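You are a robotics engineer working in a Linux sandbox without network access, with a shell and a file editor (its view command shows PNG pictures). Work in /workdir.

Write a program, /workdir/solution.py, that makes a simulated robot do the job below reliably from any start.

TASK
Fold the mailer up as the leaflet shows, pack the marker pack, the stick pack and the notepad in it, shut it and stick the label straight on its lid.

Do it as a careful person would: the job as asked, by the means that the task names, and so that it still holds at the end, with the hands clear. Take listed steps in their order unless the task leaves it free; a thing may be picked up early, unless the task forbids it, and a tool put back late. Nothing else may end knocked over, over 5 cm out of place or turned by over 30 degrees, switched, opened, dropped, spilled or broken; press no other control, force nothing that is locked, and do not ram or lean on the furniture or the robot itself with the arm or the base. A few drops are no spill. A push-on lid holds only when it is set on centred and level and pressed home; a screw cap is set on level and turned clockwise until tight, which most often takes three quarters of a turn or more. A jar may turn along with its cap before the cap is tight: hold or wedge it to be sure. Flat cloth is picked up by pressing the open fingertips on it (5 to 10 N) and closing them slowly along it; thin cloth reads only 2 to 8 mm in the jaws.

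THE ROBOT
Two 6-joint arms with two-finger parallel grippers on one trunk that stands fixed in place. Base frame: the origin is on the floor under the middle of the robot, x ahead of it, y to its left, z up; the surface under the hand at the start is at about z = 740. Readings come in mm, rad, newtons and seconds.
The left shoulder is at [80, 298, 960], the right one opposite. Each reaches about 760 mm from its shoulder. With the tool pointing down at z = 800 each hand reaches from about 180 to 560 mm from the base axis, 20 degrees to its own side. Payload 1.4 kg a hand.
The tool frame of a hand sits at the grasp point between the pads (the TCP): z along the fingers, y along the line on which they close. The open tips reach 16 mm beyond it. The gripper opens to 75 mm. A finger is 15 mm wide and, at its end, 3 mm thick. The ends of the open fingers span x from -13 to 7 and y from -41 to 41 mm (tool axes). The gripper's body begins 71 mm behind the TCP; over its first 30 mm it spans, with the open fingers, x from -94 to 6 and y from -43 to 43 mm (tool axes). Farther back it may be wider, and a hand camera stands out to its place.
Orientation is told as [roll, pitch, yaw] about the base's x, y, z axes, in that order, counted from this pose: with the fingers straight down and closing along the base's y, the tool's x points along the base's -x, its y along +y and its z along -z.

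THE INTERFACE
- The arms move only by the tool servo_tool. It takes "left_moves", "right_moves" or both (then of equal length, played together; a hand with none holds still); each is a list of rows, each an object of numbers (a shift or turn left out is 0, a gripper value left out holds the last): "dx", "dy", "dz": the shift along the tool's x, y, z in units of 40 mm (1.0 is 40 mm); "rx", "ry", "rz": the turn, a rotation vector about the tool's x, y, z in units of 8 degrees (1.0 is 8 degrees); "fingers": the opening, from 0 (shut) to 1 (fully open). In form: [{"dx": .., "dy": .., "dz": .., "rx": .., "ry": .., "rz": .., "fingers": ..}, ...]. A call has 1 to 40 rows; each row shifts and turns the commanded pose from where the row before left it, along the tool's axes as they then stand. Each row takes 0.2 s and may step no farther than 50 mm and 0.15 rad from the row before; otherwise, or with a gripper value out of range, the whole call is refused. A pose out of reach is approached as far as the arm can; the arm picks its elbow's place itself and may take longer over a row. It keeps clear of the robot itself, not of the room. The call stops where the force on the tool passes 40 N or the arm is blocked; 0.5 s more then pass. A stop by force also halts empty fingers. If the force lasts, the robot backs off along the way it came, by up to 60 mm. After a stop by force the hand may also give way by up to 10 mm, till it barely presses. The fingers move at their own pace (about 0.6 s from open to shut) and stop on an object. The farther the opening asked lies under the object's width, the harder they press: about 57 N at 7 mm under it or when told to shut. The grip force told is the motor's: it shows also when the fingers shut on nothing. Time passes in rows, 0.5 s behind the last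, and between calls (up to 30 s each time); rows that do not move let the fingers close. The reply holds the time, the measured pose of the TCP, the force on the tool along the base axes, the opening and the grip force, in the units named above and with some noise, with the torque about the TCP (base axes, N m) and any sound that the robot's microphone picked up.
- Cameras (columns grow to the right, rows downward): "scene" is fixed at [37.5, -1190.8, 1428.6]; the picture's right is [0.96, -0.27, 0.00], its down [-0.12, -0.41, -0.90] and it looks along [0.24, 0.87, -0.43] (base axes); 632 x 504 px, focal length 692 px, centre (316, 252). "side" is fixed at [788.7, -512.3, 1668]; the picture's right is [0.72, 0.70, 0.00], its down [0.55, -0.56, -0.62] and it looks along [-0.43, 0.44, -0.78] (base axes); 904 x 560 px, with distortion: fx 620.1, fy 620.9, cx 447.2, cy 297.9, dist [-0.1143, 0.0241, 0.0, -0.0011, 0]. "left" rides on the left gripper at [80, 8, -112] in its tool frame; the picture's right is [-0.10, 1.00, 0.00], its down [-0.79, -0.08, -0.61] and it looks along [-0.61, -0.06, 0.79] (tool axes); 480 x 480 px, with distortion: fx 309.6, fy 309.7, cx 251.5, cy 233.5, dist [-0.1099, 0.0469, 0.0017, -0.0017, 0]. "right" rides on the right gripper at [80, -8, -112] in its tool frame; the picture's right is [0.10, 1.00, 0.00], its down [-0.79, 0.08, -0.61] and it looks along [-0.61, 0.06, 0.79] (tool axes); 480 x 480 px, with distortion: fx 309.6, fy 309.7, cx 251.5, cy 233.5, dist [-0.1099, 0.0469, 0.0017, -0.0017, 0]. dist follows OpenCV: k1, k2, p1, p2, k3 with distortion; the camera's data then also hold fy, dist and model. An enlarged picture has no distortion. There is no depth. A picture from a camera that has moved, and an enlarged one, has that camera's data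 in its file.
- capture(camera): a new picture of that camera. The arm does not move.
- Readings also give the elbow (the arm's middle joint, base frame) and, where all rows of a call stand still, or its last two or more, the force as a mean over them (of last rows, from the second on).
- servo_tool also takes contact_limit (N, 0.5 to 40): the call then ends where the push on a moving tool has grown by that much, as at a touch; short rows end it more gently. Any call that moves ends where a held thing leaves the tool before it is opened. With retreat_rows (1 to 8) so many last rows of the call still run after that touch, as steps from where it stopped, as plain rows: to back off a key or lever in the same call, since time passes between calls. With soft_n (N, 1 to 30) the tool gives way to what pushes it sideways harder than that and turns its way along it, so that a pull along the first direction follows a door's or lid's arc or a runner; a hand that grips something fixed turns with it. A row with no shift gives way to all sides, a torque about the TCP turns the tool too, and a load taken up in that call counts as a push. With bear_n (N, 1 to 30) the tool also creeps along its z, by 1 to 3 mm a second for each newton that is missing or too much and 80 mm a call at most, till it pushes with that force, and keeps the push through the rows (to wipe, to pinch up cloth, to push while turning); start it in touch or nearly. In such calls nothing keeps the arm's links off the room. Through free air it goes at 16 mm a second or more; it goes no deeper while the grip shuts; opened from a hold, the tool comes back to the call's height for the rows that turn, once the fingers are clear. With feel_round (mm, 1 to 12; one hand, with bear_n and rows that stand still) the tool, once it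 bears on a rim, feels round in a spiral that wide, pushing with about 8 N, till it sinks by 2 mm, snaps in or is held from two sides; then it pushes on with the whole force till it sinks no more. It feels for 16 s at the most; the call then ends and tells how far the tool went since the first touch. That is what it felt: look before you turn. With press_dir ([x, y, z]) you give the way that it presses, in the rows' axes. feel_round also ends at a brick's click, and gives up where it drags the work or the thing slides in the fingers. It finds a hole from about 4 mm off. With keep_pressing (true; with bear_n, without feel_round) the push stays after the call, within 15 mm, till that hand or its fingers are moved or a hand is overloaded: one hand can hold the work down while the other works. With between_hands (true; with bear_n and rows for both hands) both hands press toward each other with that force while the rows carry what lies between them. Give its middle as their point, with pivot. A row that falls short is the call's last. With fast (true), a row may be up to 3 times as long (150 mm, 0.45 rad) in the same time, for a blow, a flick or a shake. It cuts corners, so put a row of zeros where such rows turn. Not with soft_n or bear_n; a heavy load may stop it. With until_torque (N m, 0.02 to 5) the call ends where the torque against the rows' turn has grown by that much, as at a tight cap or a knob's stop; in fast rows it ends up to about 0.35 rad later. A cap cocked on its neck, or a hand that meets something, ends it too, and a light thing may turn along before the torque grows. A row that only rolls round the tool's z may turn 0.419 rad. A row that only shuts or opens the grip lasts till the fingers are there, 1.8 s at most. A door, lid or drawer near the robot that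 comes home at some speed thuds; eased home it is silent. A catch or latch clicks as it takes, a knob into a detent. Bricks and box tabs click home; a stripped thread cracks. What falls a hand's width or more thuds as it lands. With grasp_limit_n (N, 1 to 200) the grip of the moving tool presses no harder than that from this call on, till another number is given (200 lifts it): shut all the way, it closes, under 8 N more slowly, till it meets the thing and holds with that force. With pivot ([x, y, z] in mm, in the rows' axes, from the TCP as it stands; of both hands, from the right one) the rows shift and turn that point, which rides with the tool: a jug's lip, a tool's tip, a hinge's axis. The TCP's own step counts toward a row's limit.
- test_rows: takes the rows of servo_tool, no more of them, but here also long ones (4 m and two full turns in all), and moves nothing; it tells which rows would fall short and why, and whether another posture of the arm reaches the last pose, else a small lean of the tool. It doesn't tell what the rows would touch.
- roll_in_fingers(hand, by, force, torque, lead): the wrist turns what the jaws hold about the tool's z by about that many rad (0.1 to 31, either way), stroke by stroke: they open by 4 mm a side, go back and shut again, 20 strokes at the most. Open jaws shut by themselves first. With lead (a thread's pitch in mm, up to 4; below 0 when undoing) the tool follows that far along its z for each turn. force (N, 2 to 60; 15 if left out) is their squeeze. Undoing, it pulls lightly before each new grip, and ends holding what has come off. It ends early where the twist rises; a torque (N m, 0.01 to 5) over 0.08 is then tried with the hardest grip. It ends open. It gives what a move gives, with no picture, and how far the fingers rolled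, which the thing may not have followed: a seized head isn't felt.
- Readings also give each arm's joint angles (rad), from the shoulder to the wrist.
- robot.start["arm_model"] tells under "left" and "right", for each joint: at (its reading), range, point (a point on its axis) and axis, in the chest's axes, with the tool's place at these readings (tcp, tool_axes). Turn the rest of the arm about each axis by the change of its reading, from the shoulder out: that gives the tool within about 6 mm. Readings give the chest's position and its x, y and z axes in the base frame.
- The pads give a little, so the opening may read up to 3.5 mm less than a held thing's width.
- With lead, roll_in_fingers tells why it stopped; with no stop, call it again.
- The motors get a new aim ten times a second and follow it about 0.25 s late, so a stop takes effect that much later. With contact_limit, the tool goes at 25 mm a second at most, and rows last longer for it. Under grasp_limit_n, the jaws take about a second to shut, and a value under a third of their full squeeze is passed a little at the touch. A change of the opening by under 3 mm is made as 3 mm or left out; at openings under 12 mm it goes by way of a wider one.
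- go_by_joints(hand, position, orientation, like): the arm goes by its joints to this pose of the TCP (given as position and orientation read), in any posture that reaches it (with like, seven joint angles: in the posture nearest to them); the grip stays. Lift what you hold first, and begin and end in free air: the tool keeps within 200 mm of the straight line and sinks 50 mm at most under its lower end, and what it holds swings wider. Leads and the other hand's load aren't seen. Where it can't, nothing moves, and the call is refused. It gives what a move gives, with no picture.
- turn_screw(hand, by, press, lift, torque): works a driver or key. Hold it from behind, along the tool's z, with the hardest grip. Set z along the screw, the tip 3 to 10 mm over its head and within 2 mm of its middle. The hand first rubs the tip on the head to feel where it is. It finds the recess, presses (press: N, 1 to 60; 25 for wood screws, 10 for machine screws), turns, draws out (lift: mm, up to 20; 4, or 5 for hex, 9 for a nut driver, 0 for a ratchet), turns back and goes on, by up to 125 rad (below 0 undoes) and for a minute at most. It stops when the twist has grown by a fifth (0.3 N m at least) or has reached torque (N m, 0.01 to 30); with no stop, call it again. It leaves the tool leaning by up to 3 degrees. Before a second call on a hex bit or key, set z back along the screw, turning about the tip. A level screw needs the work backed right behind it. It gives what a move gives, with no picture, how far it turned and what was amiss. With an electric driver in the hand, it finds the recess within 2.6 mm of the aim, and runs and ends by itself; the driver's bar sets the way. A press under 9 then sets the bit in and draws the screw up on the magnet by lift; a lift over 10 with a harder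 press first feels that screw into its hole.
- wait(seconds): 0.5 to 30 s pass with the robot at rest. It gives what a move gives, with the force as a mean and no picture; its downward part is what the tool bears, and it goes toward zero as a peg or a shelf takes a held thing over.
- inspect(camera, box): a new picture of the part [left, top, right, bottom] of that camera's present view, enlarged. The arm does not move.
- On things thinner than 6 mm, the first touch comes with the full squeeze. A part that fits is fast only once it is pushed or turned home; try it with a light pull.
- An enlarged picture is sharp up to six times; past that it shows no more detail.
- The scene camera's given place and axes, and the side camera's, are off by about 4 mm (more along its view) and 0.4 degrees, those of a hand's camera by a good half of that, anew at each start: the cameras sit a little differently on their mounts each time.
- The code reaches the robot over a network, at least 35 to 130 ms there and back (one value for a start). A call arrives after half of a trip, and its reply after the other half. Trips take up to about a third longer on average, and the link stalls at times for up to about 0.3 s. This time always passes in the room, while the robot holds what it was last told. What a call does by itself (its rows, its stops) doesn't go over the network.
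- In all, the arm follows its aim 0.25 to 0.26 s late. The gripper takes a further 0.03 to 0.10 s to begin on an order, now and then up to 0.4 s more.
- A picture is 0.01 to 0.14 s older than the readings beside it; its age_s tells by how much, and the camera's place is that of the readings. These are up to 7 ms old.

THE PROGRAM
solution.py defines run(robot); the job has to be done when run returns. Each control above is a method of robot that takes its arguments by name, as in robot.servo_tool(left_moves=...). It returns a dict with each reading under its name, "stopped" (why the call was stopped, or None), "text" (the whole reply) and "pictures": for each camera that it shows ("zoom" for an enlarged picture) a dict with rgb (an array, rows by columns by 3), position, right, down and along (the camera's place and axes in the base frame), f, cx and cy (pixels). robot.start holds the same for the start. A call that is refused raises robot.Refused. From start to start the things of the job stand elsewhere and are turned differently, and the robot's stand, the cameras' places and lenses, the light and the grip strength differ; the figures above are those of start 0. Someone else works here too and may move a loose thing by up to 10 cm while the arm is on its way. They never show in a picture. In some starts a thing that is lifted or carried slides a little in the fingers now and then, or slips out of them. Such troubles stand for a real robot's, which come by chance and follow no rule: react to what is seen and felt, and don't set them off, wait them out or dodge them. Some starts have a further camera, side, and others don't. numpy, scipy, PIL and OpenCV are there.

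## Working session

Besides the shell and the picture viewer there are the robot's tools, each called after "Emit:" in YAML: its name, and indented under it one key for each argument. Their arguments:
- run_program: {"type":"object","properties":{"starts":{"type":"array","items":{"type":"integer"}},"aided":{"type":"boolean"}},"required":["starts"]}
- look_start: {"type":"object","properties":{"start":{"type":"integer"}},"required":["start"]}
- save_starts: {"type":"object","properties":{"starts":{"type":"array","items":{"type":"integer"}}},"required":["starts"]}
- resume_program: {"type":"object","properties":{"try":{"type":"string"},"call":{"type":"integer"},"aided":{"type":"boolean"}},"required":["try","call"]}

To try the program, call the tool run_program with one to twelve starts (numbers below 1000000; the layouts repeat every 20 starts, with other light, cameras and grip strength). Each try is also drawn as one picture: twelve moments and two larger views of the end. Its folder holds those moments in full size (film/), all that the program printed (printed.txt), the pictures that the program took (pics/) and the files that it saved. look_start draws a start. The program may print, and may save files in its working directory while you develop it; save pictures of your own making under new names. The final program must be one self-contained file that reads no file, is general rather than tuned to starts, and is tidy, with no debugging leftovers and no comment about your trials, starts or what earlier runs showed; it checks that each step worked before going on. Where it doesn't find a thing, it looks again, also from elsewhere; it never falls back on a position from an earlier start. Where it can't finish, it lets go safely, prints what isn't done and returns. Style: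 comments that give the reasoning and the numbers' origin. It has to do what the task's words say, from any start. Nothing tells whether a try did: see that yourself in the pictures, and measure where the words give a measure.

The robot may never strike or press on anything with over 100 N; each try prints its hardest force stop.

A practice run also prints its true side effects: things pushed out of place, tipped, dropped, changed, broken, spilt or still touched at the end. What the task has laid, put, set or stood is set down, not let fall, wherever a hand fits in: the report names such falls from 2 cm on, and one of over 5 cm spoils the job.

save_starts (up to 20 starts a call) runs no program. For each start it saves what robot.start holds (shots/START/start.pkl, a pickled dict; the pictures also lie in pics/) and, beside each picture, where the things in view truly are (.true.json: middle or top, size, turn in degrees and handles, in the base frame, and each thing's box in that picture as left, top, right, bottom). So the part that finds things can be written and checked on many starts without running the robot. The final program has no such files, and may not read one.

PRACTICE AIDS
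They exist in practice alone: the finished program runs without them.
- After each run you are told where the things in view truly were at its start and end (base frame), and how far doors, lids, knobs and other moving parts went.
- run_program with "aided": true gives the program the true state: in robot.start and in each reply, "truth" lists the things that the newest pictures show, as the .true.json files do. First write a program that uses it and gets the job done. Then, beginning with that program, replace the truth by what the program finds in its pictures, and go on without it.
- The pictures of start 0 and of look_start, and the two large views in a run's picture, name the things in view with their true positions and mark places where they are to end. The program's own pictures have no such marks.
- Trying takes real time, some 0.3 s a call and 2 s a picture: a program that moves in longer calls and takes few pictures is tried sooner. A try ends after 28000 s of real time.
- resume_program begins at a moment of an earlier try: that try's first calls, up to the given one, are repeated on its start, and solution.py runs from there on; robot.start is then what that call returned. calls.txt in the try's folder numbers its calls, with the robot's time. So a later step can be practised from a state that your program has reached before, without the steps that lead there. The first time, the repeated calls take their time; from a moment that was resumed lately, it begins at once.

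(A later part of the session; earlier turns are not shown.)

Emit:
run_program:
  starts: [21,23,26,32,36,24,31,37,20,25,33,34]
  aided: true

```text
start 21: the program ran to its end; ended at 1997 s after 1118 calls; force stops 0; side effects: none; picture: runs/096_start21/film.png
truly, at the start (base frame, mm): mailer middle [437.0, -112.0, 741.0], turned 2.0 degrees; marker pack middle [487.0, 335.0, 750.0], turned 25.0 degrees; mailer inside top [437.0, -108.0, 743.0], turned 2.0 degrees; stick pack middle [247.0, 209.0, 750.0], turned 148.0 degrees; notepad middle [266.0, 430.0, 749.0], turned -51.0 degrees; label middle [256.0, -389.0, 815.0], turned -79.0 degrees; mailer left outer wall middle [301.0, -117.0, 741.0], turned to 0.0 degrees (shut 90.0, open 0.0); mailer left back ear middle [305.0, -21.0, 741.0], turned to 0.0 degrees (shut 90.0, open 0.0); mailer left wall top middle [265.0, -118.0, 741.0], turned to 0.0 degrees (shut 90.0, open 0.0); mailer tuck flap middle [427.0, 171.0, 741.0], turned to -0.0 degrees (shut 90.0, open 0.0); mailer left inner wall middle [230.0, -119.0, 741.0], turned to 0.0 degrees (shut 90.0, open 0.0); mailer back wall middle [434.0, -15.0, 741.0], turned to -0.0 degrees (shut 90.0, open 0.0); mailer left front ear middle [312.0, -211.0, 741.0], turned to -0.0 degrees (shut 90.0, open 0.0); mailer left lid wing middle [314.0, 77.0, 741.0], turned to 0.0 degrees (shut 90.0, open 0.0); mailer lid middle [430.0, 80.0, 741.0], turned to 0.0 degrees (shut 90.0, open 0.0); mailer front wall middle [441.0, -208.0, 741.0], turned to 0.0 degrees (shut 90.0, open 0.0)
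truly, at the end (base frame, mm): mailer middle [475.0, -20.0, 741.0], turned -81.0 degrees; marker pack middle [496.0, -27.0, 753.0], turned -81.0 degrees; mailer inside top [479.0, -20.0, 743.0], turned -81.0 degrees; stick pack middle [439.0, -46.0, 753.0], turned 99.0 degrees; notepad middle [442.0, -36.0, 773.0], turned 98.0 degrees; label middle [256.0, -389.0, 815.0], turned -79.0 degrees; label feeder middle [296.0, -382.0, 777.0], turned -79.0 degrees; mailer right front ear middle [456.0, -125.0, 772.0], turned to 89.6 degrees (shut 90.0, open 0.0); mailer right lid wing middle [485.0, -109.0, 822.0], turned to 96.5 degrees (shut 90.0, open 0.0); mailer right wall top middle [490.0, -119.0, 806.0], turned to 92.0 degrees (shut 90.0, open 0.0); mailer tuck flap middle [407.0, -31.0, 866.0], turned to 52.8 degrees (shut 90.0, open 0.0); mailer left lid wing middle [457.0, 70.0, 822.0], turned to 90.4 degrees (shut 90.0, open 0.0); mailer left wall top middle [460.0, 79.0, 806.0], turned to 93.0 degrees (shut 90.0, open 0.0); mailer right outer wall middle [491.0, -123.0, 774.0], turned to 89.6 degrees (shut 90.0, open 0.0); mailer left front ear middle [425.0, 73.0, 772.0], turned to 89.6 degrees (shut 90.0, open 0.0); mailer right inner wall middle [490.0, -116.0, 774.0], turned to 87.4 degrees (shut 90.0, open 0.0)
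truly, parts that move: mailer left outer wall turns from 90 (shut) to 0 (open) degrees: 0 at the start, 0 to 90.5 on the way, 89.6 at the end; mailer left back ear turns from 90 (shut) to 0 (open) degrees: 0 at the start, 0 to 158.5 on the way, 89.6 at the end; mailer left wall top turns from 90 (shut) to 0 (open) degrees: 0 at the start, 0 to 93.6 on the way, 93 at the end; mailer tuck flap turns from 90 (shut) to 0 (open) degrees: -0 at the start, -0 to 114.6 on the way, 52.8 at the end; mailer left inner wall turns from 90 (shut) to 0 (open) degrees: 0 at the start, 0 to 129.6 on the way, 86.3 at the end; mailer back wall turns from 90 (shut) to 0 (open) degrees: -0 at the start, -0.1 to 91.2 on the way, 91.2 at the end; mailer left front ear turns from 90 (shut) to 0 (open) degrees: -0 at the start, -43.5 to 156.9 on the way, 89.6 at the end; mailer left lid wing turns from 90 (shut) to 0 (open) degrees: 0 at the start, 0 to 154.5 on the way, 90.4 at the end

start 23: the program ran to its end; ended at 1130 s after 694 calls; force stops 2, the hardest at 73 N; side effects: none; picture: runs/096_start23/film.png
truly, at the start (base frame, mm): mailer middle [466.0, -85.0, 741.0], turned -114.0 degrees; marker pack middle [701.0, 332.0, 750.0], turned 63.0 degrees; mailer inside top [469.0, -87.0, 743.0], turned -114.0 degrees; stick pack middle [558.0, 290.0, 750.0], turned 19.0 degrees; notepad middle [425.0, 200.0, 749.0], turned 117.0 degrees; label middle [405.0, -471.0, 815.0], turned -52.0 degrees; label feeder middle [437.0, -447.0, 777.0], turned -52.0 degrees; mailer right inner wall middle [382.0, -275.0, 741.0], turned to 0.0 degrees (shut 90.0, open 0.0); mailer right wall top middle [396.0, -242.0, 741.0], turned to 0.0 degrees (shut 90.0, open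 0.0); mailer right outer wall middle [411.0, -210.0, 741.0], turned to 0.0 degrees (shut 90.0, open 0.0); mailer right front ear middle [327.0, -165.0, 741.0], turned to -0.0 degrees (shut 90.0, open 0.0); mailer right back ear middle [501.0, -241.0, 741.0], turned to 0.0 degrees (shut 90.0, open 0.0); mailer right lid wing middle [595.0, -269.0, 741.0], turned to 0.0 degrees (shut 90.0, open 0.0)
truly, at the end (base frame, mm): mailer middle [423.0, 5.0, 741.0], turned -89.0 degrees; marker pack middle [701.0, 332.0, 750.0], turned 63.0 degrees; mailer inside top [427.0, 5.0, 743.0], turned -89.0 degrees; stick pack middle [494.0, 345.0, 750.0], turned -2.0 degrees; notepad middle [389.0, 389.0, 749.0], turned 120.0 degrees; label middle [405.0, -471.0, 815.0], turned -52.0 degrees; label feeder middle [437.0, -447.0, 777.0], turned -52.0 degrees; mailer left lid wing middle [488.0, 122.0, 870.0], turned to 1.3 degrees (shut 90.0, open 0.0); mailer right wall top middle [424.0, -95.0, 807.0], turned to 89.6 degrees (shut 90.0, open 0.0); mailer right front ear middle [389.0, -95.0, 773.0], turned to 89.6 degrees (shut 90.0, open 0.0); mailer right lid wing middle [491.0, -110.0, 870.0], turned to -1.0 degrees (shut 90.0, open 0.0); mailer right outer wall middle [424.0, -98.0, 774.0], turned to 89.6 degrees (shut 90.0, open 0.0); mailer right inner wall middle [424.0, -91.0, 775.0], turned to 89.8 degrees (shut 90.0, open 0.0); mailer right back ear middle [460.0, -94.0, 773.0], turned to 89.6 degrees (shut 90.0, open 0.0); mailer tuck flap middle [492.0, 6.0, 960.0], turned to -0.0 degrees (shut 90.0, open 0.0); mailer left wall top middle [422.0, 106.0, 807.0], turned to 88.4 degrees (shut 90.0, open 0.0)
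truly, parts that move: mailer right inner wall turns from 90 (shut) to 0 (open) degrees: 0 at the start, 0 to 129.3 on the way, 89.8 at the end; mailer right wall top turns from 90 (shut) to 0 (open) degrees: 0 at the start, 0 to 90.2 on the way, 89.6 at the end; mailer right outer wall turns from 90 (shut) to 0 (open) degrees: 0 at the start, 0 to 90.5 on the way, 89.6 at the end; mailer right front ear turns from 90 (shut) to 0 (open) degrees: -0 at the start, -39.6 to 158.5 on the way, 89.6 at the end; mailer right back ear turns from 90 (shut) to 0 (open) degrees: 0 at the start, 0 to 158.8 on the way, 89.6 at the end; mailer right lid wing turns from 90 (shut) to 0 (open) degrees: 0 at the start, -1 to 0.1 on the way, -1 at the end; mailer left front ear turns from 90 (shut) to 0 (open) degrees: -0 at the start, -39.6 to 156.2 on the way, 89.6 at the end; mailer front wall turns from 90 (shut) to 0 (open) degrees: 0 at the start, 0 to 149.7 on the way, 89.3 at the end

start 26: the program ran to its end; ended at 1122 s after 575 calls; force stops 1, the hardest at 40 N; side effects: none; picture: runs/096_start26/film.png
truly, at the start (base frame, mm): mailer middle [293.0, 50.0, 741.0], turned -97.0 degrees; marker pack middle [367.0, 360.0, 750.0], turned -5.0 degrees; mailer inside top [297.0, 50.0, 743.0], turned -97.0 degrees; stick pack middle [522.0, 384.0, 750.0], turned 75.0 degrees; notepad middle [349.0, 489.0, 749.0], turned 118.0 degrees; label middle [268.0, -364.0, 815.0], turned -70.0 degrees; mailer right outer wall middle [275.0, -85.0, 741.0], turned to 0.0 degrees (shut 90.0, open 0.0); mailer front wall middle [197.0, 63.0, 741.0], turned to 0.0 degrees (shut 90.0, open 0.0); mailer left inner wall middle [319.0, 256.0, 741.0], turned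 to 0.0 degrees (shut 90.0, open 0.0); mailer right front ear middle [182.0, -65.0, 741.0], turned to -0.0 degrees (shut 90.0, open 0.0); mailer right wall top middle [271.0, -120.0, 741.0], turned to 0.0 degrees (shut 90.0, open 0.0); mailer back wall middle [389.0, 38.0, 741.0], turned to -0.0 degrees (shut 90.0, open 0.0); mailer right back ear middle [371.0, -89.0, 741.0], turned to 0.0 degrees (shut 90.0, open 0.0); mailer left wall top middle [315.0, 221.0, 741.0], turned to 0.0 degrees (shut 90.0, open 0.0); mailer right inner wall middle [266.0, -155.0, 741.0], turned to 0.0 degrees (shut 90.0, open 0.0); mailer left outer wall middle [310.0, 185.0, 741.0], turned to 0.0 degrees (shut 90.0, open 0.0)
truly, at the end (base frame, mm): mailer middle [346.0, 123.0, 782.0], turned -95.0 degrees; marker pack middle [367.0, 360.0, 750.0], turned -5.0 degrees; mailer inside top [350.0, 123.0, 781.0], turned -95.0 degrees; stick pack middle [522.0, 384.0, 750.0], turned 75.0 degrees; notepad middle [349.0, 489.0, 749.0], turned 118.0 degrees; label middle [268.0, -364.0, 815.0], turned -70.0 degrees; mailer left front ear middle [346.0, 231.0, 838.0], turned to 74.8 degrees (shut 90.0, open 0.0); mailer left inner wall middle [398.0, 305.0, 824.0], turned to 37.1 degrees (shut 90.0, open 0.0); label feeder middle [306.0, -350.0, 777.0], turned -70.0 degrees; mailer left wall top middle [377.0, 288.0, 801.0], turned to 3.6 degrees (shut 90.0, open 0.0); mailer left outer wall middle [366.0, 256.0, 791.0], turned to 21.0 degrees (shut 90.0, open 0.0); mailer front wall middle [312.0, 127.0, 851.0], turned to 78.4 degrees (shut 90.0, open 0.0); mailer left back ear middle [435.0, 216.0, 770.0], turned to 88.0 degrees (shut 90.0, open 0.0); mailer right front ear middle [327.0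, 26.0, 837.0], turned to 93.4 degrees (shut 90.0, open 0.0); mailer back wall middle [428.0, 116.0, 742.0], turned to 40.0 degrees (shut 90.0, open 0.0); mailer left lid wing middle [534.0, 223.0, 742.0], turned to -0.2 degrees (shut 90.0, open 0.0)
truly, parts that move: mailer right outer wall turns from 90 (shut) to 0 (open) degrees: 0 at the start, 0 to 91.1 on the way, 50.6 at the end; mailer front wall turns from 90 (shut) to 0 (open) degrees: 0 at the start, 0 to 154 on the way, 78.4 at the end; mailer left inner wall turns from 90 (shut) to 0 (open) degrees: 0 at the start, 0 to 67.7 on the way, 37.1 at the end; mailer right front ear turns from 90 (shut) to 0 (open) degrees: -0 at the start, -55.5 to 157.8 on the way, 93.4 at the end; mailer right wall top turns from 90 (shut) to 0 (open) degrees: 0 at the start, -0.1 to 15.5 on the way, 4.5 at the end; mailer back wall turns from 90 (shut) to 0 (open) degrees: -0 at the start, -0.1 to 87.7 on the way, 40 at the end; mailer right back ear turns from 90 (shut) to 0 (open) degrees: 0 at the start, 0 to 157.9 on the way, 88.5 at the end; mailer left wall top turns from 90 (shut) to 0 (open) degrees: 0 at the start, -0.1 to 15.5 on the way, 3.6 at the end

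start 32: the program ran to its end; ended at 1744 s after 1018 calls; force stops 0; side effects: none; picture: runs/096_start32/film.png
truly, at the start (base frame, mm): mailer middle [433.0, 134.0, 741.0], turned 136.0 degrees; marker pack middle [467.0, 450.0, 750.0], turned -79.0 degrees; mailer inside top [430.0, 131.0, 743.0], turned 136.0 degrees; stick pack middle [200.0, 309.0, 750.0], turned -99.0 degrees; notepad middle [276.0, 427.0, 749.0], turned -102.0 degrees; label middle [352.0, -286.0, 815.0], turned -63.0 degrees; label feeder middle [388.0, -268.0, 777.0], turned -63.0 degrees; mailer right front ear middle [407.0, 292.0, 741.0], turned to -0.0 degrees (shut 90.0, open 0.0); mailer right inner wall middle [284.0, 278.0, 741.0], turned to 0.0 degrees (shut 90.0, open 0.0); mailer right wall top middle [310.0, 254.0, 741.0], turned to 0.0 degrees (shut 90.0, open 0.0); mailer right outer wall middle [335.0, 229.0, 741.0], turned to 0.0 degrees (shut 90.0, open 0.0); mailer right back ear middle [274.0, 155.0, 741.0], turned to 0.0 degrees (shut 90.0, open 0.0); mailer front wall middle [500.0, 203.0, 741.0], turned to 0.0 degrees (shut 90.0, open 0.0); mailer left lid wing middle [382.0, -85.0, 741.0], turned to 0.0 degrees (shut 90.0, open 0.0); mailer tuck flap middle [236.0, -69.0, 741.0], turned to -0.0 degrees (shut 90.0, open 0.0); mailer back wall middle [366.0, 65.0, 741.0], turned to -0.0 degrees (shut 90.0, open 0.0)
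truly, at the end (base frame, mm): mailer middle [461.0, 23.0, 741.0], turned -75.0 degrees; marker pack middle [492.0, 39.0, 753.0], turned 106.0 degrees; mailer inside top [465.0, 24.0, 743.0], turned -75.0 degrees; notepad middle [459.0, 27.0, 773.0], turned -74.0 degrees; label middle [447.0, 25.0, 805.0], turned -72.0 degrees; label feeder middle [388.0, -268.0, 777.0], turned -63.0 degrees; mailer left wall top middle [435.0, 120.0, 807.0], turned to 89.2 degrees (shut 90.0, open 0.0); mailer left front ear middle [400.0, 110.0, 773.0], turned to 89.6 degrees (shut 90.0, open 0.0); mailer left outer wall middle [434.0, 123.0, 774.0], turned to 89.6 degrees (shut 90.0, open 0.0); mailer left inner wall middle [436.0, 116.0, 775.0], turned to 90.2 degrees (shut 90.0, open 0.0); mailer left lid wing middle [438.0, 110.0, 780.0], turned to 94.2 degrees (shut 90.0, open 0.0); mailer left back ear middle [468.0, 129.0, 772.0], turned to 89.6 degrees (shut 90.0, open 0.0); mailer right front ear middle [452.0, -83.0, 773.0], turned to 89.6 degrees (shut 90.0, open 0.0); mailer right wall top middle [487.0, -74.0, 806.0], turned to 92.8 degrees (shut 90.0, open 0.0); mailer right outer wall middle [488.0, -77.0, 774.0], turned to 89.6 degrees (shut 90.0, open 0.0); mailer right inner wall middle [486.0, -70.0, 774.0], turned to 86.6 degrees (shut 90.0, open 0.0)
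truly, parts that move: mailer right front ear turns from 90 (shut) to 0 (open) degrees: -0 at the start, -44.3 to 158.4 on the way, 89.6 at the end; mailer right inner wall turns from 90 (shut) to 0 (open) degrees: 0 at the start, 0 to 130.3 on the way, 86.6 at the end; mailer right wall top turns from 90 (shut) to 0 (open) degrees: 0 at the start, -0.1 to 94 on the way, 92.8 at the end; mailer right outer wall turns from 90 (shut) to 0 (open) degrees: 0 at the start, 0 to 90.5 on the way, 89.6 at the end; mailer right back ear turns from 90 (shut) to 0 (open) degrees: 0 at the start, 0 to 159 on the way, 89.6 at the end; mailer front wall turns from 90 (shut) to 0 (open) degrees: 0 at the start, 0 to 150.9 on the way, 89.4 at the end; mailer left lid wing turns from 90 (shut) to 0 (open) degrees: 0 at the start, 0 to 159.3 on the way, 94.2 at the end; mailer tuck flap turns from 90 (shut) to 0 (open) degrees: -0 at the start, -0 to 115.9 on the way, 88.1 at the end

start 36: the program ran to its end; ended at 1760 s after 983 calls; force stops 0; side effects: none; picture: runs/096_start36/film.png
truly, at the start (base frame, mm): mailer middle [456.0, 111.0, 741.0], turned -111.0 degrees; marker pack middle [626.0, 427.0, 750.0], turned 85.0 degrees; mailer inside top [460.0, 109.0, 743.0], turned -111.0 degrees; stick pack middle [388.0, 360.0, 750.0], turned 128.0 degrees; notepad middle [677.0, 264.0, 749.0], turned 146.0 degrees; label middle [419.0, -369.0, 815.0], turned -82.0 degrees; mailer left front ear middle [413.0, 265.0, 741.0], turned to -0.0 degrees (shut 90.0, open 0.0); mailer right front ear middle [322.0, 24.0, 741.0], turned to -0.0 degrees (shut 90.0, open 0.0); mailer right inner wall middle [383.0, -83.0, 741.0], turned to 0.0 degrees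 (shut 90.0, open 0.0); mailer right wall top middle [395.0, -50.0, 741.0], turned to 0.0 degrees (shut 90.0, open 0.0); mailer right outer wall middle [408.0, -16.0, 741.0], turned to 0.0 degrees (shut 90.0, open 0.0); mailer front wall middle [366.0, 145.0, 741.0], turned to 0.0 degrees (shut 90.0, open 0.0); mailer left outer wall middle [505.0, 238.0, 741.0], turned to 0.0 degrees (shut 90.0, open 0.0); mailer left wall top middle [518.0, 271.0, 741.0], turned to 0.0 degrees (shut 90.0, open 0.0); mailer left inner wall middle [530.0, 304.0, 741.0], turned to 0.0 degrees (shut 90.0, open 0.0); mailer right back ear middle [500.0, -43.0, 741.0], turned to 0.0 degrees (shut 90.0, open 0.0)
truly, at the end (base frame, mm): mailer middle [405.0, 72.0, 741.0], turned -90.0 degrees; marker pack middle [544.0, 393.0, 750.0], turned 86.0 degrees; mailer inside top [409.0, 72.0, 743.0], turned -90.0 degrees; stick pack middle [387.0, 407.0, 750.0], turned 0.0 degrees; notepad middle [479.0, 405.0, 749.0], turned 146.0 degrees; label middle [419.0, -369.0, 815.0], turned -82.0 degrees; mailer left wall top middle [406.0, 172.0, 807.0], turned to 87.3 degrees (shut 90.0, open 0.0); mailer left lid wing middle [472.0, 188.0, 870.0], turned to 1.0 degrees (shut 90.0, open 0.0); label feeder middle [459.0, -363.0, 777.0], turned -82.0 degrees; mailer left front ear middle [370.0, 172.0, 773.0], turned to 89.6 degrees (shut 90.0, open 0.0); mailer left outer wall middle [406.0, 175.0, 774.0], turned to 89.6 degrees (shut 90.0, open 0.0); mailer left inner wall middle [406.0, 168.0, 775.0], turned to 92.0 degrees (shut 90.0, open 0.0); mailer left back ear middle [441.0, 172.0, 773.0], turned to 89.6 degrees (shut 90.0, open 0.0); mailer front wall middle [341.0, 72.0, 774.0], turned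 to 89.2 degrees (shut 90.0, open 0.0); mailer tuck flap middle [475.0, 71.0, 960.0], turned to -0.0 degrees (shut 90.0, open 0.0); mailer lid middle [472.0, 71.0, 869.0], turned to -1.3 degrees (shut 90.0, open 0.0)
truly, parts that move: mailer left front ear turns from 90 (shut) to 0 (open) degrees: -0 at the start, -43.9 to 157.6 on the way, 89.6 at the end; mailer right front ear turns from 90 (shut) to 0 (open) degrees: -0 at the start, -43.9 to 156.8 on the way, 89.6 at the end; mailer right inner wall turns from 90 (shut) to 0 (open) degrees: 0 at the start, 0 to 129.5 on the way, 92.1 at the end; mailer right wall top turns from 90 (shut) to 0 (open) degrees: 0 at the start, 0 to 88.3 on the way, 87.3 at the end; mailer right outer wall turns from 90 (shut) to 0 (open) degrees: 0 at the start, 0 to 90.5 on the way, 89.6 at the end; mailer front wall turns from 90 (shut) to 0 (open) degrees: 0 at the start, -0.1 to 150.8 on the way, 89.2 at the end; mailer left outer wall turns from 90 (shut) to 0 (open) degrees: 0 at the start, 0 to 90.5 on the way, 89.6 at the end; mailer left wall top turns from 90 (shut) to 0 (open) degrees: 0 at the start, 0 to 88.4 on the way, 87.3 at the end

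start 24: the program ran to its end; ended at 1203 s after 679 calls; force stops 4, the hardest at 53 N; side effects: none; picture: runs/096_start24/film.png
truly, at the start (base frame, mm): mailer middle [413.0, 218.0, 741.0], turned -141.0 degrees; marker pack middle [323.0, 533.0, 750.0], turned -141.0 degrees; mailer inside top [415.0, 215.0, 743.0], turned -141.0 degrees; stick pack middle [453.0, 467.0, 750.0], turned -58.0 degrees; notepad middle [234.0, 398.0, 749.0], turned -104.0 degrees; label middle [385.0, -205.0, 815.0], turned -102.0 degrees; mailer right inner wall middle [252.0, 87.0, 741.0], turned to 0.0 degrees (shut 90.0, open 0.0); mailer right wall top middle [280.0, 109.0, 741.0], turned to 0.0 degrees (shut 90.0, open 0.0); mailer right outer wall middle [307.0, 132.0, 741.0], turned to 0.0 degrees (shut 90.0, open 0.0); mailer right back ear middle [373.0, 63.0, 741.0], turned to 0.0 degrees (shut 90.0, open 0.0); mailer right front ear middle [253.0, 210.0, 741.0], turned to -0.0 degrees (shut 90.0, open 0.0); mailer right lid wing middle [445.0, -5.0, 741.0], turned to 0.0 degrees (shut 90.0, open 0.0); mailer back wall middle [474.0, 143.0, 741.0], turned to -0.0 degrees (shut 90.0, open 0.0); mailer front wall middle [352.0, 292.0, 741.0], turned to 0.0 degrees (shut 90.0, open 0.0); mailer lid middle [534.0, 70.0, 741.0], turned to 0.0 degrees (shut 90.0, open 0.0); label feeder middle [425.0, -214.0, 777.0], turned -102.0 degrees
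truly, at the end (base frame, mm): mailer middle [370.0, 125.0, 741.0], turned -90.0 degrees; marker pack middle [323.0, 533.0, 750.0], turned -141.0 degrees; mailer inside top [374.0, 125.0, 743.0], turned -90.0 degrees; stick pack middle [509.0, 497.0, 750.0], turned -62.0 degrees; notepad middle [234.0, 398.0, 749.0], turned -104.0 degrees; label middle [380.0, -205.0, 815.0], turned -101.0 degrees; mailer left inner wall middle [371.0, 306.0, 803.0], turned to 18.5 degrees (shut 90.0, open 0.0); mailer left wall top middle [371.0, 289.0, 772.0], turned to 20.6 degrees (shut 90.0, open 0.0); mailer left front ear middle [328.0, 225.0, 778.0], turned to 89.7 degrees (shut 90.0, open 0.0); mailer left outer wall middle [371.0, 258.0, 756.0], turned to 25.4 degrees (shut 90.0, open 0.0); label feeder middle [425.0, -214.0, 777.0], turned -102.0 degrees; mailer front wall middle [299.0, 126.0, 773.0], turned to 77.3 degrees (shut 90.0, open 0.0); mailer left back ear middle [466.0, 222.0, 770.0], turned to 94.8 degrees (shut 90.0, open 0.0); mailer right inner wall middle [368.0, -79.0, 757.0], turned to 22.3 degrees (shut 90.0, open 0.0); mailer back wall middle [467.0, 124.0, 741.0], turned to -0.0 degrees (shut 90.0, open 0.0); mailer right front ear middle [326.0, 25.0, 778.0], turned to 89.2 degrees (shut 90.0, open 0.0)
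truly, parts that move: mailer right inner wall turns from 90 (shut) to 0 (open) degrees: 0 at the start, 0 to 44.6 on the way, 22.3 at the end; mailer right wall top turns from 90 (shut) to 0 (open) degrees: 0 at the start, -0.1 to 16.7 on the way, 4.8 at the end; mailer right outer wall turns from 90 (shut) to 0 (open) degrees: 0 at the start, 0 to 8 on the way, 0 at the end; mailer right back ear turns from 90 (shut) to 0 (open) degrees: 0 at the start, 0 to 157.9 on the way, 93.7 at the end; mailer right front ear turns from 90 (shut) to 0 (open) degrees: -0 at the start, -44.1 to 159.2 on the way, 89.2 at the end; mailer right lid wing turns from 90 (shut) to 0 (open) degrees: 0 at the start, 0 to 0.1 on the way, 0.1 at the end; mailer back wall turns from 90 (shut) to 0 (open) degrees: -0 at the start, -0 to -0 on the way, -0 at the end; mailer front wall turns from 90 (shut) to 0 (open) degrees: 0 at the start, 0 to 150.9 on the way, 77.3 at the end

start 31: the program ran to its end; ended at 1823 s after 1026 calls; force stops 0; side effects: none; picture: runs/096_start31/film.png
truly, at the start (base frame, mm): mailer middle [345.0, 61.0, 741.0], turned -98.0 degrees; marker pack middle [533.0, 319.0, 750.0], turned -98.0 degrees; mailer inside top [349.0, 60.0, 743.0], turned -98.0 degrees; stick pack middle [509.0, 485.0, 750.0], turned -46.0 degrees; notepad middle [327.0, 407.0, 749.0], turned -45.0 degrees; label middle [284.0, -310.0, 815.0], turned -97.0 degrees; mailer right front ear middle [234.0, -54.0, 741.0], turned to -0.0 degrees (shut 90.0, open 0.0); mailer right outer wall middle [327.0, -74.0, 741.0], turned to 0.0 degrees (shut 90.0, open 0.0); mailer right wall top middle [323.0, -110.0, 741.0], turned to 0.0 degrees (shut 90.0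, open 0.0); mailer front wall middle [250.0, 73.0, 741.0], turned to 0.0 degrees (shut 90.0, open 0.0); mailer right inner wall middle [318.0, -145.0, 741.0], turned to 0.0 degrees (shut 90.0, open 0.0); mailer right back ear middle [423.0, -80.0, 741.0], turned to 0.0 degrees (shut 90.0, open 0.0); mailer back wall middle [441.0, 48.0, 741.0], turned to -0.0 degrees (shut 90.0, open 0.0); mailer left front ear middle [268.0, 201.0, 741.0], turned to -0.0 degrees (shut 90.0, open 0.0); mailer left outer wall middle [363.0, 195.0, 741.0], turned to 0.0 degrees (shut 90.0, open 0.0); mailer right lid wing middle [521.0, -80.0, 741.0], turned to 0.0 degrees (shut 90.0, open 0.0)
truly, at the end (base frame, mm): mailer middle [443.0, 19.0, 741.0], turned -79.0 degrees; marker pack middle [480.0, 25.0, 753.0], turned -78.0 degrees; mailer inside top [447.0, 19.0, 743.0], turned -79.0 degrees; stick pack middle [428.0, 13.0, 753.0], turned -77.0 degrees; notepad middle [442.0, 21.0, 773.0], turned 102.0 degrees; label middle [445.0, -1.0, 806.0], turned -78.0 degrees; label feeder middle [324.0, -315.0, 777.0], turned -97.0 degrees; mailer left wall top middle [423.0, 117.0, 807.0], turned to 87.5 degrees (shut 90.0, open 0.0); mailer left front ear middle [388.0, 110.0, 773.0], turned to 89.6 degrees (shut 90.0, open 0.0); mailer left outer wall middle [423.0, 120.0, 774.0], turned to 89.6 degrees (shut 90.0, open 0.0); mailer left inner wall middle [424.0, 113.0, 775.0], turned to 91.9 degrees (shut 90.0, open 0.0); mailer left lid wing middle [426.0, 107.0, 780.0], turned to 95.2 degrees (shut 90.0, open 0.0); mailer left back ear middle [457.0, 124.0, 772.0], turned to 89.6 degrees (shut 90.0, open 0.0); mailer right front ear middle [428.0, -87.0, 773.0], turned to 89.6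 degrees (shut 90.0, open 0.0); mailer right wall top middle [463.0, -80.0, 807.0], turned to 87.7 degrees (shut 90.0, open 0.0); mailer right outer wall middle [464.0, -83.0, 774.0], turned to 89.6 degrees (shut 90.0, open 0.0)
truly, parts that move: mailer right front ear turns from 90 (shut) to 0 (open) degrees: -0 at the start, -48.5 to 158.5 on the way, 89.6 at the end; mailer right outer wall turns from 90 (shut) to 0 (open) degrees: 0 at the start, 0 to 90.5 on the way, 89.6 at the end; mailer right wall top turns from 90 (shut) to 0 (open) degrees: 0 at the start, -0.1 to 89.1 on the way, 87.7 at the end; mailer front wall turns from 90 (shut) to 0 (open) degrees: 0 at the start, 0 to 152.1 on the way, 89.4 at the end; mailer right inner wall turns from 90 (shut) to 0 (open) degrees: 0 at the start, 0 to 130.5 on the way, 91.6 at the end; mailer right back ear turns from 90 (shut) to 0 (open) degrees: 0 at the start, 0 to 155 on the way, 89.6 at the end; mailer back wall turns from 90 (shut) to 0 (open) degrees: -0 at the start, -0 to 91.1 on the way, 91 at the end; mailer left front ear turns from 90 (shut) to 0 (open) degrees: -0 at the start, -48.5 to 157.2 on the way, 89.6 at the end

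start 37: the program ran to its end; ended at 1160 s after 666 calls; force stops 0; side effects: none; picture: runs/096_start37/film.png
truly, at the start (base frame, mm): mailer middle [371.0, 85.0, 741.0], turned -163.0 degrees; marker pack middle [402.0, 383.0, 750.0], turned 83.0 degrees; mailer inside top [372.0, 81.0, 743.0], turned -163.0 degrees; stick pack middle [519.0, 501.0, 750.0], turned -72.0 degrees; notepad middle [234.0, 285.0, 749.0], turned 57.0 degrees; label middle [289.0, -285.0, 815.0], turned -99.0 degrees; label feeder middle [329.0, -292.0, 777.0], turned -99.0 degrees; mailer front wall middle [343.0, 177.0, 741.0], turned to 0.0 degrees (shut 90.0, open 0.0); mailer right front ear middle [220.0, 139.0, 741.0], turned to -0.0 degrees (shut 90.0, open 0.0); mailer left front ear middle [466.0, 214.0, 741.0], turned to -0.0 degrees (shut 90.0, open 0.0); mailer tuck flap middle [454.0, -185.0, 741.0], turned to -0.0 degrees (shut 90.0, open 0.0); mailer right lid wing middle [316.0, -133.0, 741.0], turned to 0.0 degrees (shut 90.0, open 0.0); mailer right outer wall middle [241.0, 45.0, 741.0], turned to -0.0 degrees (shut 90.0, open 0.0); mailer lid middle [427.0, -98.0, 741.0], turned to 0.0 degrees (shut 90.0, open 0.0); mailer left outer wall middle [501.0, 125.0, 741.0], turned to 0.0 degrees (shut 90.0, open 0.0); mailer left wall top middle [535.0, 135.0, 741.0], turned to 0.0 degrees (shut 90.0, open 0.0)
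truly, at the end (base frame, mm): mailer middle [420.0, 62.0, 742.0], turned -100.0 degrees; marker pack middle [409.0, 431.0, 750.0], turned 91.0 degrees; mailer inside top [424.0, 62.0, 743.0], turned -100.0 degrees; stick pack middle [519.0, 501.0, 750.0], turned -72.0 degrees; notepad middle [311.0, 412.0, 749.0], turned 60.0 degrees; label middle [289.0, -285.0, 815.0], turned -99.0 degrees; label feeder middle [329.0, -292.0, 777.0], turned -99.0 degrees; mailer left front ear middle [348.0, 205.0, 742.0], turned to 0.2 degrees (shut 90.0, open 0.0); mailer left inner wall middle [455.0, 267.0, 742.0], turned to -0.1 degrees (shut 90.0, open 0.0); mailer left wall top middle [449.0, 232.0, 742.0], turned to -0.1 degrees (shut 90.0, open 0.0); mailer left outer wall middle [443.0, 197.0, 742.0], turned to 0.1 degrees (shut 90.0, open 0.0); mailer right inner wall middle [386.0, -142.0, 742.0], turned to 0.1 degrees (shut 90.0, open 0.0); mailer right wall top middle [391.0, -107.0, 742.0], turned to 0.3 degrees (shut 90.0, open 0.0); mailer front wall middle [325.0, 79.0, 741.0], turned to -0.0 degrees (shut 90.0, open 0.0); mailer right outer wall middle [397.0, -72.0, 742.0], turned to 0.0 degrees (shut 90.0, open 0.0); mailer right front ear middle [305.0, -49.0, 742.0], turned to 0.0 degrees (shut 90.0, open 0.0)
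truly, parts that move: mailer front wall turns from 90 (shut) to 0 (open) degrees: 0 at the start, 0 to 1.8 on the way, -0 at the end; mailer right front ear turns from 90 (shut) to 0 (open) degrees: -0 at the start, -0 to 0.1 on the way, 0 at the end; mailer left front ear turns from 90 (shut) to 0 (open) degrees: -0 at the start, -0 to 0.2 on the way, 0.2 at the end; mailer tuck flap turns from 90 (shut) to 0 (open) degrees: -0 at the start, -0 to -0 on the way, 0 at the end; mailer right lid wing turns from 90 (shut) to 0 (open) degrees: 0 at the start, 0 to 0.1 on the way, 0.1 at the end; mailer right outer wall turns from 90 (shut) to 0 (open) degrees: -0 at the start, -0 to 0.1 on the way, 0 at the end; mailer lid turns from 90 (shut) to 0 (open) degrees: 0 at the start, 0 to 0 on the way, -0 at the end; mailer left outer wall turns from 90 (shut) to 0 (open) degrees: 0 at the start, 0 to 0.2 on the way, 0.1 at the end

start 20: the program ran to its end; ended at 1668 s after 1017 calls; force stops 1, the hardest at 40 N; side effects: none; picture: runs/096_start20/film.png
truly, at the start (base frame, mm): mailer middle [355.0, 52.0, 741.0], turned -175.0 degrees; marker pack middle [563.0, 260.0, 750.0], turned -115.0 degrees; mailer inside top [355.0, 48.0, 743.0], turned -175.0 degrees; stick pack middle [463.0, 258.0, 750.0], turned 108.0 degrees; notepad middle [357.0, 299.0, 749.0], turned -25.0 degrees; label middle [359.0, -420.0, 815.0], turned -77.0 degrees; mailer right back ear middle [234.0, -54.0, 741.0], turned to 0.0 degrees (shut 90.0, open 0.0); mailer right outer wall middle [219.0, 41.0, 741.0], turned to -0.0 degrees (shut 90.0, open 0.0); mailer front wall middle [346.0, 148.0, 741.0], turned to 0.0 degrees (shut 90.0, open 0.0); mailer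 back wall middle [363.0, -44.0, 741.0], turned to -0.0 degrees (shut 90.0, open 0.0); mailer right lid wing middle [255.0, -150.0, 741.0], turned to 0.0 degrees (shut 90.0, open 0.0); mailer right wall top middle [183.0, 38.0, 741.0], turned to -0.0 degrees (shut 90.0, open 0.0); mailer right inner wall middle [148.0, 35.0, 741.0], turned to -0.0 degrees (shut 90.0, open 0.0); mailer right front ear middle [218.0, 136.0, 741.0], turned to -0.0 degrees (shut 90.0, open 0.0); mailer lid middle [371.0, -139.0, 741.0], turned to 0.0 degrees (shut 90.0, open 0.0); mailer left front ear middle [475.0, 158.0, 741.0], turned to -0.0 degrees (shut 90.0, open 0.0)
truly, at the end (base frame, mm): mailer middle [437.0, 18.0, 741.0], turned -77.0 degrees; marker pack middle [468.0, 37.0, 753.0], turned 103.0 degrees; mailer inside top [441.0, 19.0, 743.0], turned -77.0 degrees; stick pack middle [418.0, 21.0, 753.0], turned -76.0 degrees; notepad middle [439.0, 17.0, 773.0], turned -78.0 degrees; label middle [442.0, -4.0, 806.0], turned -77.0 degrees; label feeder middle [398.0, -411.0, 777.0], turned -77.0 degrees; mailer left wall top middle [415.0, 116.0, 807.0], turned to 87.2 degrees (shut 90.0, open 0.0); mailer left front ear middle [380.0, 108.0, 773.0], turned to 89.6 degrees (shut 90.0, open 0.0); mailer left outer wall middle [414.0, 119.0, 774.0], turned to 89.6 degrees (shut 90.0, open 0.0); mailer left inner wall middle [416.0, 112.0, 775.0], turned to 92.1 degrees (shut 90.0, open 0.0); mailer left lid wing middle [418.0, 106.0, 780.0], turned to 95.3 degrees (shut 90.0, open 0.0); mailer left back ear middle [449.0, 124.0, 772.0], turned to 89.6 degrees (shut 90.0, open 0.0); mailer right front ear middle [425.0, -87.0, 773.0], turned to 89.6 degrees (shut 90.0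, open 0.0); mailer right wall top middle [460.0, -79.0, 806.0], turned to 92.6 degrees (shut 90.0, open 0.0); mailer right outer wall middle [461.0, -83.0, 774.0], turned to 89.6 degrees (shut 90.0, open 0.0)
truly, parts that move: mailer right back ear turns from 90 (shut) to 0 (open) degrees: 0 at the start, 0 to 157.2 on the way, 89.6 at the end; mailer right outer wall turns from 90 (shut) to 0 (open) degrees: -0 at the start, -0 to 90.5 on the way, 89.6 at the end; mailer front wall turns from 90 (shut) to 0 (open) degrees: 0 at the start, -0.1 to 148.2 on the way, 89.4 at the end; mailer back wall turns from 90 (shut) to 0 (open) degrees: -0 at the start, -0 to 91.1 on the way, 90.7 at the end; mailer right lid wing turns from 90 (shut) to 0 (open) degrees: 0 at the start, -0.5 to 158 on the way, 93.6 at the end; mailer right wall top turns from 90 (shut) to 0 (open) degrees: -0 at the start, -0.1 to 94 on the way, 92.6 at the end; mailer right inner wall turns from 90 (shut) to 0 (open) degrees: -0 at the start, -0 to 125.3 on the way, 86.7 at the end; mailer right front ear turns from 90 (shut) to 0 (open) degrees: -0 at the start, -32.9 to 158.3 on the way, 89.6 at the end

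start 25: the program ran to its end; ended at 1678 s after 992 calls; force stops 0; side effects: none; picture: runs/096_start25/film.png
truly, at the start (base frame, mm): mailer middle [448.0, 91.0, 741.0], turned -113.0 degrees; marker pack middle [561.0, 557.0, 750.0], turned 20.0 degrees; mailer inside top [452.0, 90.0, 743.0], turned -113.0 degrees; stick pack middle [541.0, 455.0, 750.0], turned 9.0 degrees; notepad middle [684.0, 229.0, 749.0], turned -54.0 degrees; label middle [489.0, -236.0, 815.0], turned -95.0 degrees; mailer right front ear middle [310.0, 11.0, 741.0], turned to -0.0 degrees (shut 90.0, open 0.0); mailer right wall top middle [380.0, -67.0, 741.0], turned to 0.0 degrees (shut 90.0, open 0.0); mailer right outer wall middle [394.0, -34.0, 741.0], turned to 0.0 degrees (shut 90.0, open 0.0); mailer right inner wall middle [366.0, -99.0, 741.0], turned to 0.0 degrees (shut 90.0, open 0.0); mailer front wall middle [360.0, 129.0, 741.0], turned to 0.0 degrees (shut 90.0, open 0.0); mailer right back ear middle [485.0, -65.0, 741.0], turned to 0.0 degrees (shut 90.0, open 0.0); mailer back wall middle [537.0, 53.0, 741.0], turned to -0.0 degrees (shut 90.0, open 0.0); mailer left front ear middle [412.0, 247.0, 741.0], turned to -0.0 degrees (shut 90.0, open 0.0); mailer right lid wing middle [579.0, -92.0, 741.0], turned to 0.0 degrees (shut 90.0, open 0.0); mailer left outer wall middle [502.0, 216.0, 741.0], turned to 0.0 degrees (shut 90.0, open 0.0)
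truly, at the end (base frame, mm): mailer middle [445.0, 19.0, 741.0], turned -75.0 degrees; marker pack middle [478.0, 32.0, 753.0], turned -75.0 degrees; mailer inside top [448.0, 20.0, 743.0], turned -75.0 degrees; stick pack middle [425.0, 17.0, 753.0], turned -80.0 degrees; notepad middle [443.0, 23.0, 773.0], turned 105.0 degrees; label middle [448.0, -3.0, 806.0], turned -75.0 degrees; mailer left wall top middle [419.0, 116.0, 807.0], turned to 88.5 degrees (shut 90.0, open 0.0); mailer left front ear middle [385.0, 107.0, 773.0], turned to 89.6 degrees (shut 90.0, open 0.0); mailer left outer wall middle [418.0, 119.0, 774.0], turned to 89.6 degrees (shut 90.0, open 0.0); mailer left inner wall middle [420.0, 112.0, 775.0], turned to 90.8 degrees (shut 90.0, open 0.0); label feeder middle [529.0, -239.0, 777.0], turned -95.0 degrees; mailer left lid wing middle [422.0, 106.0, 780.0], turned to 94.7 degrees (shut 90.0, open 0.0); mailer left back ear middle [453.0, 124.0, 772.0], turned to 89.6 degrees (shut 90.0, open 0.0); mailer right front ear middle [435.0, -87.0, 773.0], turned to 89.6 degrees (shut 90.0, open 0.0); mailer right wall top middle [470.0, -78.0, 807.0], turned to 87.7 degrees (shut 90.0, open 0.0); mailer right outer wall middle [471.0, -81.0, 774.0], turned to 89.6 degrees (shut 90.0, open 0.0)
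truly, parts that move: mailer right front ear turns from 90 (shut) to 0 (open) degrees: -0 at the start, -30.7 to 157.7 on the way, 89.6 at the end; mailer right wall top turns from 90 (shut) to 0 (open) degrees: 0 at the start, -0.1 to 88.8 on the way, 87.7 at the end; mailer right outer wall turns from 90 (shut) to 0 (open) degrees: 0 at the start, 0 to 90.5 on the way, 89.6 at the end; mailer right inner wall turns from 90 (shut) to 0 (open) degrees: 0 at the start, 0 to 126.4 on the way, 91.7 at the end; mailer front wall turns from 90 (shut) to 0 (open) degrees: 0 at the start, -0.1 to 147.7 on the way, 89.3 at the end; mailer right back ear turns from 90 (shut) to 0 (open) degrees: 0 at the start, 0 to 157.7 on the way, 89.6 at the end; mailer back wall turns from 90 (shut) to 0 (open) degrees: -0 at the start, -0 to 91.1 on the way, 91 at the end; mailer left front ear turns from 90 (shut) to 0 (open) degrees: -0 at the start, -30.7 to 158.7 on the way, 89.6 at the end

start 33: the program ran to its end; ended at 1803 s after 1037 calls; force stops 0; side effects: none; picture: runs/096_start33/film.png
truly, at the start (base frame, mm): mailer middle [494.0, -181.0, 741.0], turned -3.0 degrees; marker pack middle [583.0, 262.0, 750.0], turned -63.0 degrees; mailer inside top [494.0, -177.0, 743.0], turned -3.0 degrees; stick pack middle [366.0, 160.0, 750.0], turned 176.0 degrees; notepad middle [261.0, 206.0, 749.0], turned -70.0 degrees; label middle [515.0, -412.0, 815.0], turned -113.0 degrees; mailer left inner wall middle [287.0, -172.0, 741.0], turned to 0.0 degrees (shut 90.0, open 0.0); mailer left wall top middle [322.0, -173.0, 741.0], turned to 0.0 degrees (shut 90.0, open 0.0); mailer left outer wall middle [358.0, -175.0, 741.0], turned to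 0.0 degrees (shut 90.0, open 0.0); mailer left back ear middle [370.0, -80.0, 741.0], turned to 0.0 degrees (shut 90.0, open 0.0); mailer left front ear middle [361.0, -270.0, 741.0], turned to -0.0 degrees (shut 90.0, open 0.0); mailer left lid wing middle [386.0, 17.0, 741.0], turned to 0.0 degrees (shut 90.0, open 0.0); mailer back wall middle [498.0, -84.0, 741.0], turned to -0.0 degrees (shut 90.0, open 0.0); mailer front wall middle [489.0, -277.0, 741.0], turned to 0.0 degrees (shut 90.0, open 0.0); mailer lid middle [502.0, 10.0, 741.0], turned to 0.0 degrees (shut 90.0, open 0.0); mailer tuck flap middle [507.0, 101.0, 741.0], turned to -0.0 degrees (shut 90.0, open 0.0)
truly, at the end (base frame, mm): mailer middle [449.0, 22.0, 741.0], turned -76.0 degrees; marker pack middle [482.0, 31.0, 753.0], turned -76.0 degrees; mailer inside top [453.0, 23.0, 743.0], turned -76.0 degrees; stick pack middle [431.0, 21.0, 753.0], turned 104.0 degrees; notepad middle [454.0, 25.0, 773.0], turned 104.0 degrees; label middle [451.0, 4.0, 806.0], turned -77.0 degrees; mailer left wall top middle [425.0, 120.0, 807.0], turned to 88.6 degrees (shut 90.0, open 0.0); mailer left front ear middle [390.0, 111.0, 773.0], turned to 89.6 degrees (shut 90.0, open 0.0); mailer left outer wall middle [424.0, 123.0, 774.0], turned to 89.6 degrees (shut 90.0, open 0.0); mailer left inner wall middle [426.0, 116.0, 775.0], turned to 90.8 degrees (shut 90.0, open 0.0); mailer left lid wing middle [428.0, 110.0, 780.0], turned to 95.4 degrees (shut 90.0, open 0.0); mailer left back ear middle [459.0, 128.0, 772.0], turned to 89.6 degrees (shut 90.0, open 0.0); label feeder middle [552.0, -428.0, 777.0], turned -113.0 degrees; mailer right front ear middle [439.0, -83.0, 773.0], turned to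 89.6 degrees (shut 90.0, open 0.0); mailer right wall top middle [473.0, -75.0, 807.0], turned to 86.4 degrees (shut 90.0, open 0.0); mailer right outer wall middle [474.0, -78.0, 774.0], turned to 89.6 degrees (shut 90.0, open 0.0)
truly, parts that move: mailer left inner wall turns from 90 (shut) to 0 (open) degrees: 0 at the start, 0 to 130.7 on the way, 90.8 at the end; mailer left wall top turns from 90 (shut) to 0 (open) degrees: 0 at the start, -0.2 to 90.3 on the way, 88.6 at the end; mailer left outer wall turns from 90 (shut) to 0 (open) degrees: 0 at the start, 0 to 90.5 on the way, 89.6 at the end; mailer left back ear turns from 90 (shut) to 0 (open) degrees: 0 at the start, 0 to 158.3 on the way, 89.6 at the end; mailer left front ear turns from 90 (shut) to 0 (open) degrees: -0 at the start, -33.7 to 157.6 on the way, 89.6 at the end; mailer left lid wing turns from 90 (shut) to 0 (open) degrees: 0 at the start, -0.2 to 162.4 on the way, 95.4 at the end; mailer back wall turns from 90 (shut) to 0 (open) degrees: -0 at the start, -0 to 91.2 on the way, 90.9 at the end; mailer front wall turns from 90 (shut) to 0 (open) degrees: 0 at the start, 0 to 148.4 on the way, 89.4 at the end

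start 34: the program ran to its end; ended at 1986 s after 1117 calls; force stops 4, the hardest at 40 N; side effects: wj label is still touched; picture: runs/096_start34/film.png
truly, at the start (base frame, mm): mailer middle [448.0, 75.0, 741.0], turned -79.0 degrees; marker pack middle [699.0, 331.0, 750.0], turned -55.0 degrees; mailer inside top [451.0, 76.0, 743.0], turned -79.0 degrees; stick pack middle [575.0, 340.0, 750.0], turned -163.0 degrees; notepad middle [391.0, 382.0, 749.0], turned -98.0 degrees; label middle [639.0, -242.0, 815.0], turned -122.0 degrees; mailer left inner wall middle [408.0, 278.0, 741.0], turned to 0.0 degrees (shut 90.0, open 0.0); mailer left wall top middle [414.0, 244.0, 741.0], turned to 0.0 degrees (shut 90.0, open 0.0); mailer right front ear middle [379.0, -69.0, 741.0], turned to -0.0 degrees (shut 90.0, open 0.0); mailer left outer wall middle [421.0, 209.0, 741.0], turned to 0.0 degrees (shut 90.0, open 0.0); mailer left front ear middle [329.0, 183.0, 741.0], turned to -0.0 degrees (shut 90.0, open 0.0); mailer front wall middle [353.0, 57.0, 741.0], turned to 0.0 degrees (shut 90.0, open 0.0); mailer left back ear middle [516.0, 220.0, 741.0], turned to 0.0 degrees (shut 90.0, open 0.0); mailer right outer wall middle [474.0, -58.0, 741.0], turned to 0.0 degrees (shut 90.0, open 0.0); mailer right wall top middle [481.0, -93.0, 741.0], turned to 0.0 degrees (shut 90.0, open 0.0); mailer right inner wall middle [488.0, -128.0, 741.0], turned to 0.0 degrees (shut 90.0, open 0.0)
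truly, at the end (base frame, mm): mailer middle [454.0, 24.0, 741.0], turned -74.0 degrees; marker pack middle [487.0, 49.0, 753.0], turned -74.0 degrees; mailer inside top [458.0, 25.0, 743.0], turned -74.0 degrees; stick pack middle [437.0, 19.0, 753.0], turned 105.0 degrees; notepad middle [453.0, 28.0, 773.0], turned 106.0 degrees; label middle [288.0, -333.0, 901.0], turned 179.0 degrees; mailer left wall top middle [427.0, 121.0, 806.0], turned to 91.4 degrees (shut 90.0, open 0.0); mailer left front ear middle [392.0, 111.0, 773.0], turned to 89.6 degrees (shut 90.0, open 0.0); mailer left outer wall middle [426.0, 124.0, 774.0], turned to 89.6 degrees (shut 90.0, open 0.0); mailer left inner wall middle [428.0, 117.0, 774.0], turned to 88.0 degrees (shut 90.0, open 0.0); mailer left lid wing middle [430.0, 111.0, 780.0], turned to 95.4 degrees (shut 90.0, open 0.0); mailer left back ear middle [460.0, 130.0, 772.0], turned to 89.6 degrees (shut 90.0, open 0.0); mailer right front ear middle [447.0, -82.0, 773.0], turned to 89.6 degrees (shut 90.0, open 0.0); mailer right wall top middle [481.0, -72.0, 806.0], turned to 93.3 degrees (shut 90.0, open 0.0); mailer right outer wall middle [482.0, -75.0, 774.0], turned to 89.6 degrees (shut 90.0, open 0.0); mailer right inner wall middle [480.0, -68.0, 774.0], turned to 86.1 degrees (shut 90.0, open 0.0)
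truly, parts that move: mailer left inner wall turns from 90 (shut) to 0 (open) degrees: 0 at the start, 0 to 128.2 on the way, 88 at the end; mailer left wall top turns from 90 (shut) to 0 (open) degrees: 0 at the start, -0.1 to 92.4 on the way, 91.4 at the end; mailer right front ear turns from 90 (shut) to 0 (open) degrees: -0 at the start, -36.1 to 157 on the way, 89.6 at the end; mailer left outer wall turns from 90 (shut) to 0 (open) degrees: 0 at the start, 0 to 90.5 on the way, 89.6 at the end; mailer left front ear turns from 90 (shut) to 0 (open) degrees: -0 at the start, -36.1 to 157.8 on the way, 89.6 at the end; mailer front wall turns from 90 (shut) to 0 (open) degrees: 0 at the start, -0.1 to 148.9 on the way, 89.3 at the end; mailer left back ear turns from 90 (shut) to 0 (open) degrees: 0 at the start, 0 to 157.6 on the way, 89.6 at the end; mailer right outer wall turns from 90 (shut) to 0 (open) degrees: 0 at the start, 0 to 90.5 on the way, 89.6 at the end
```

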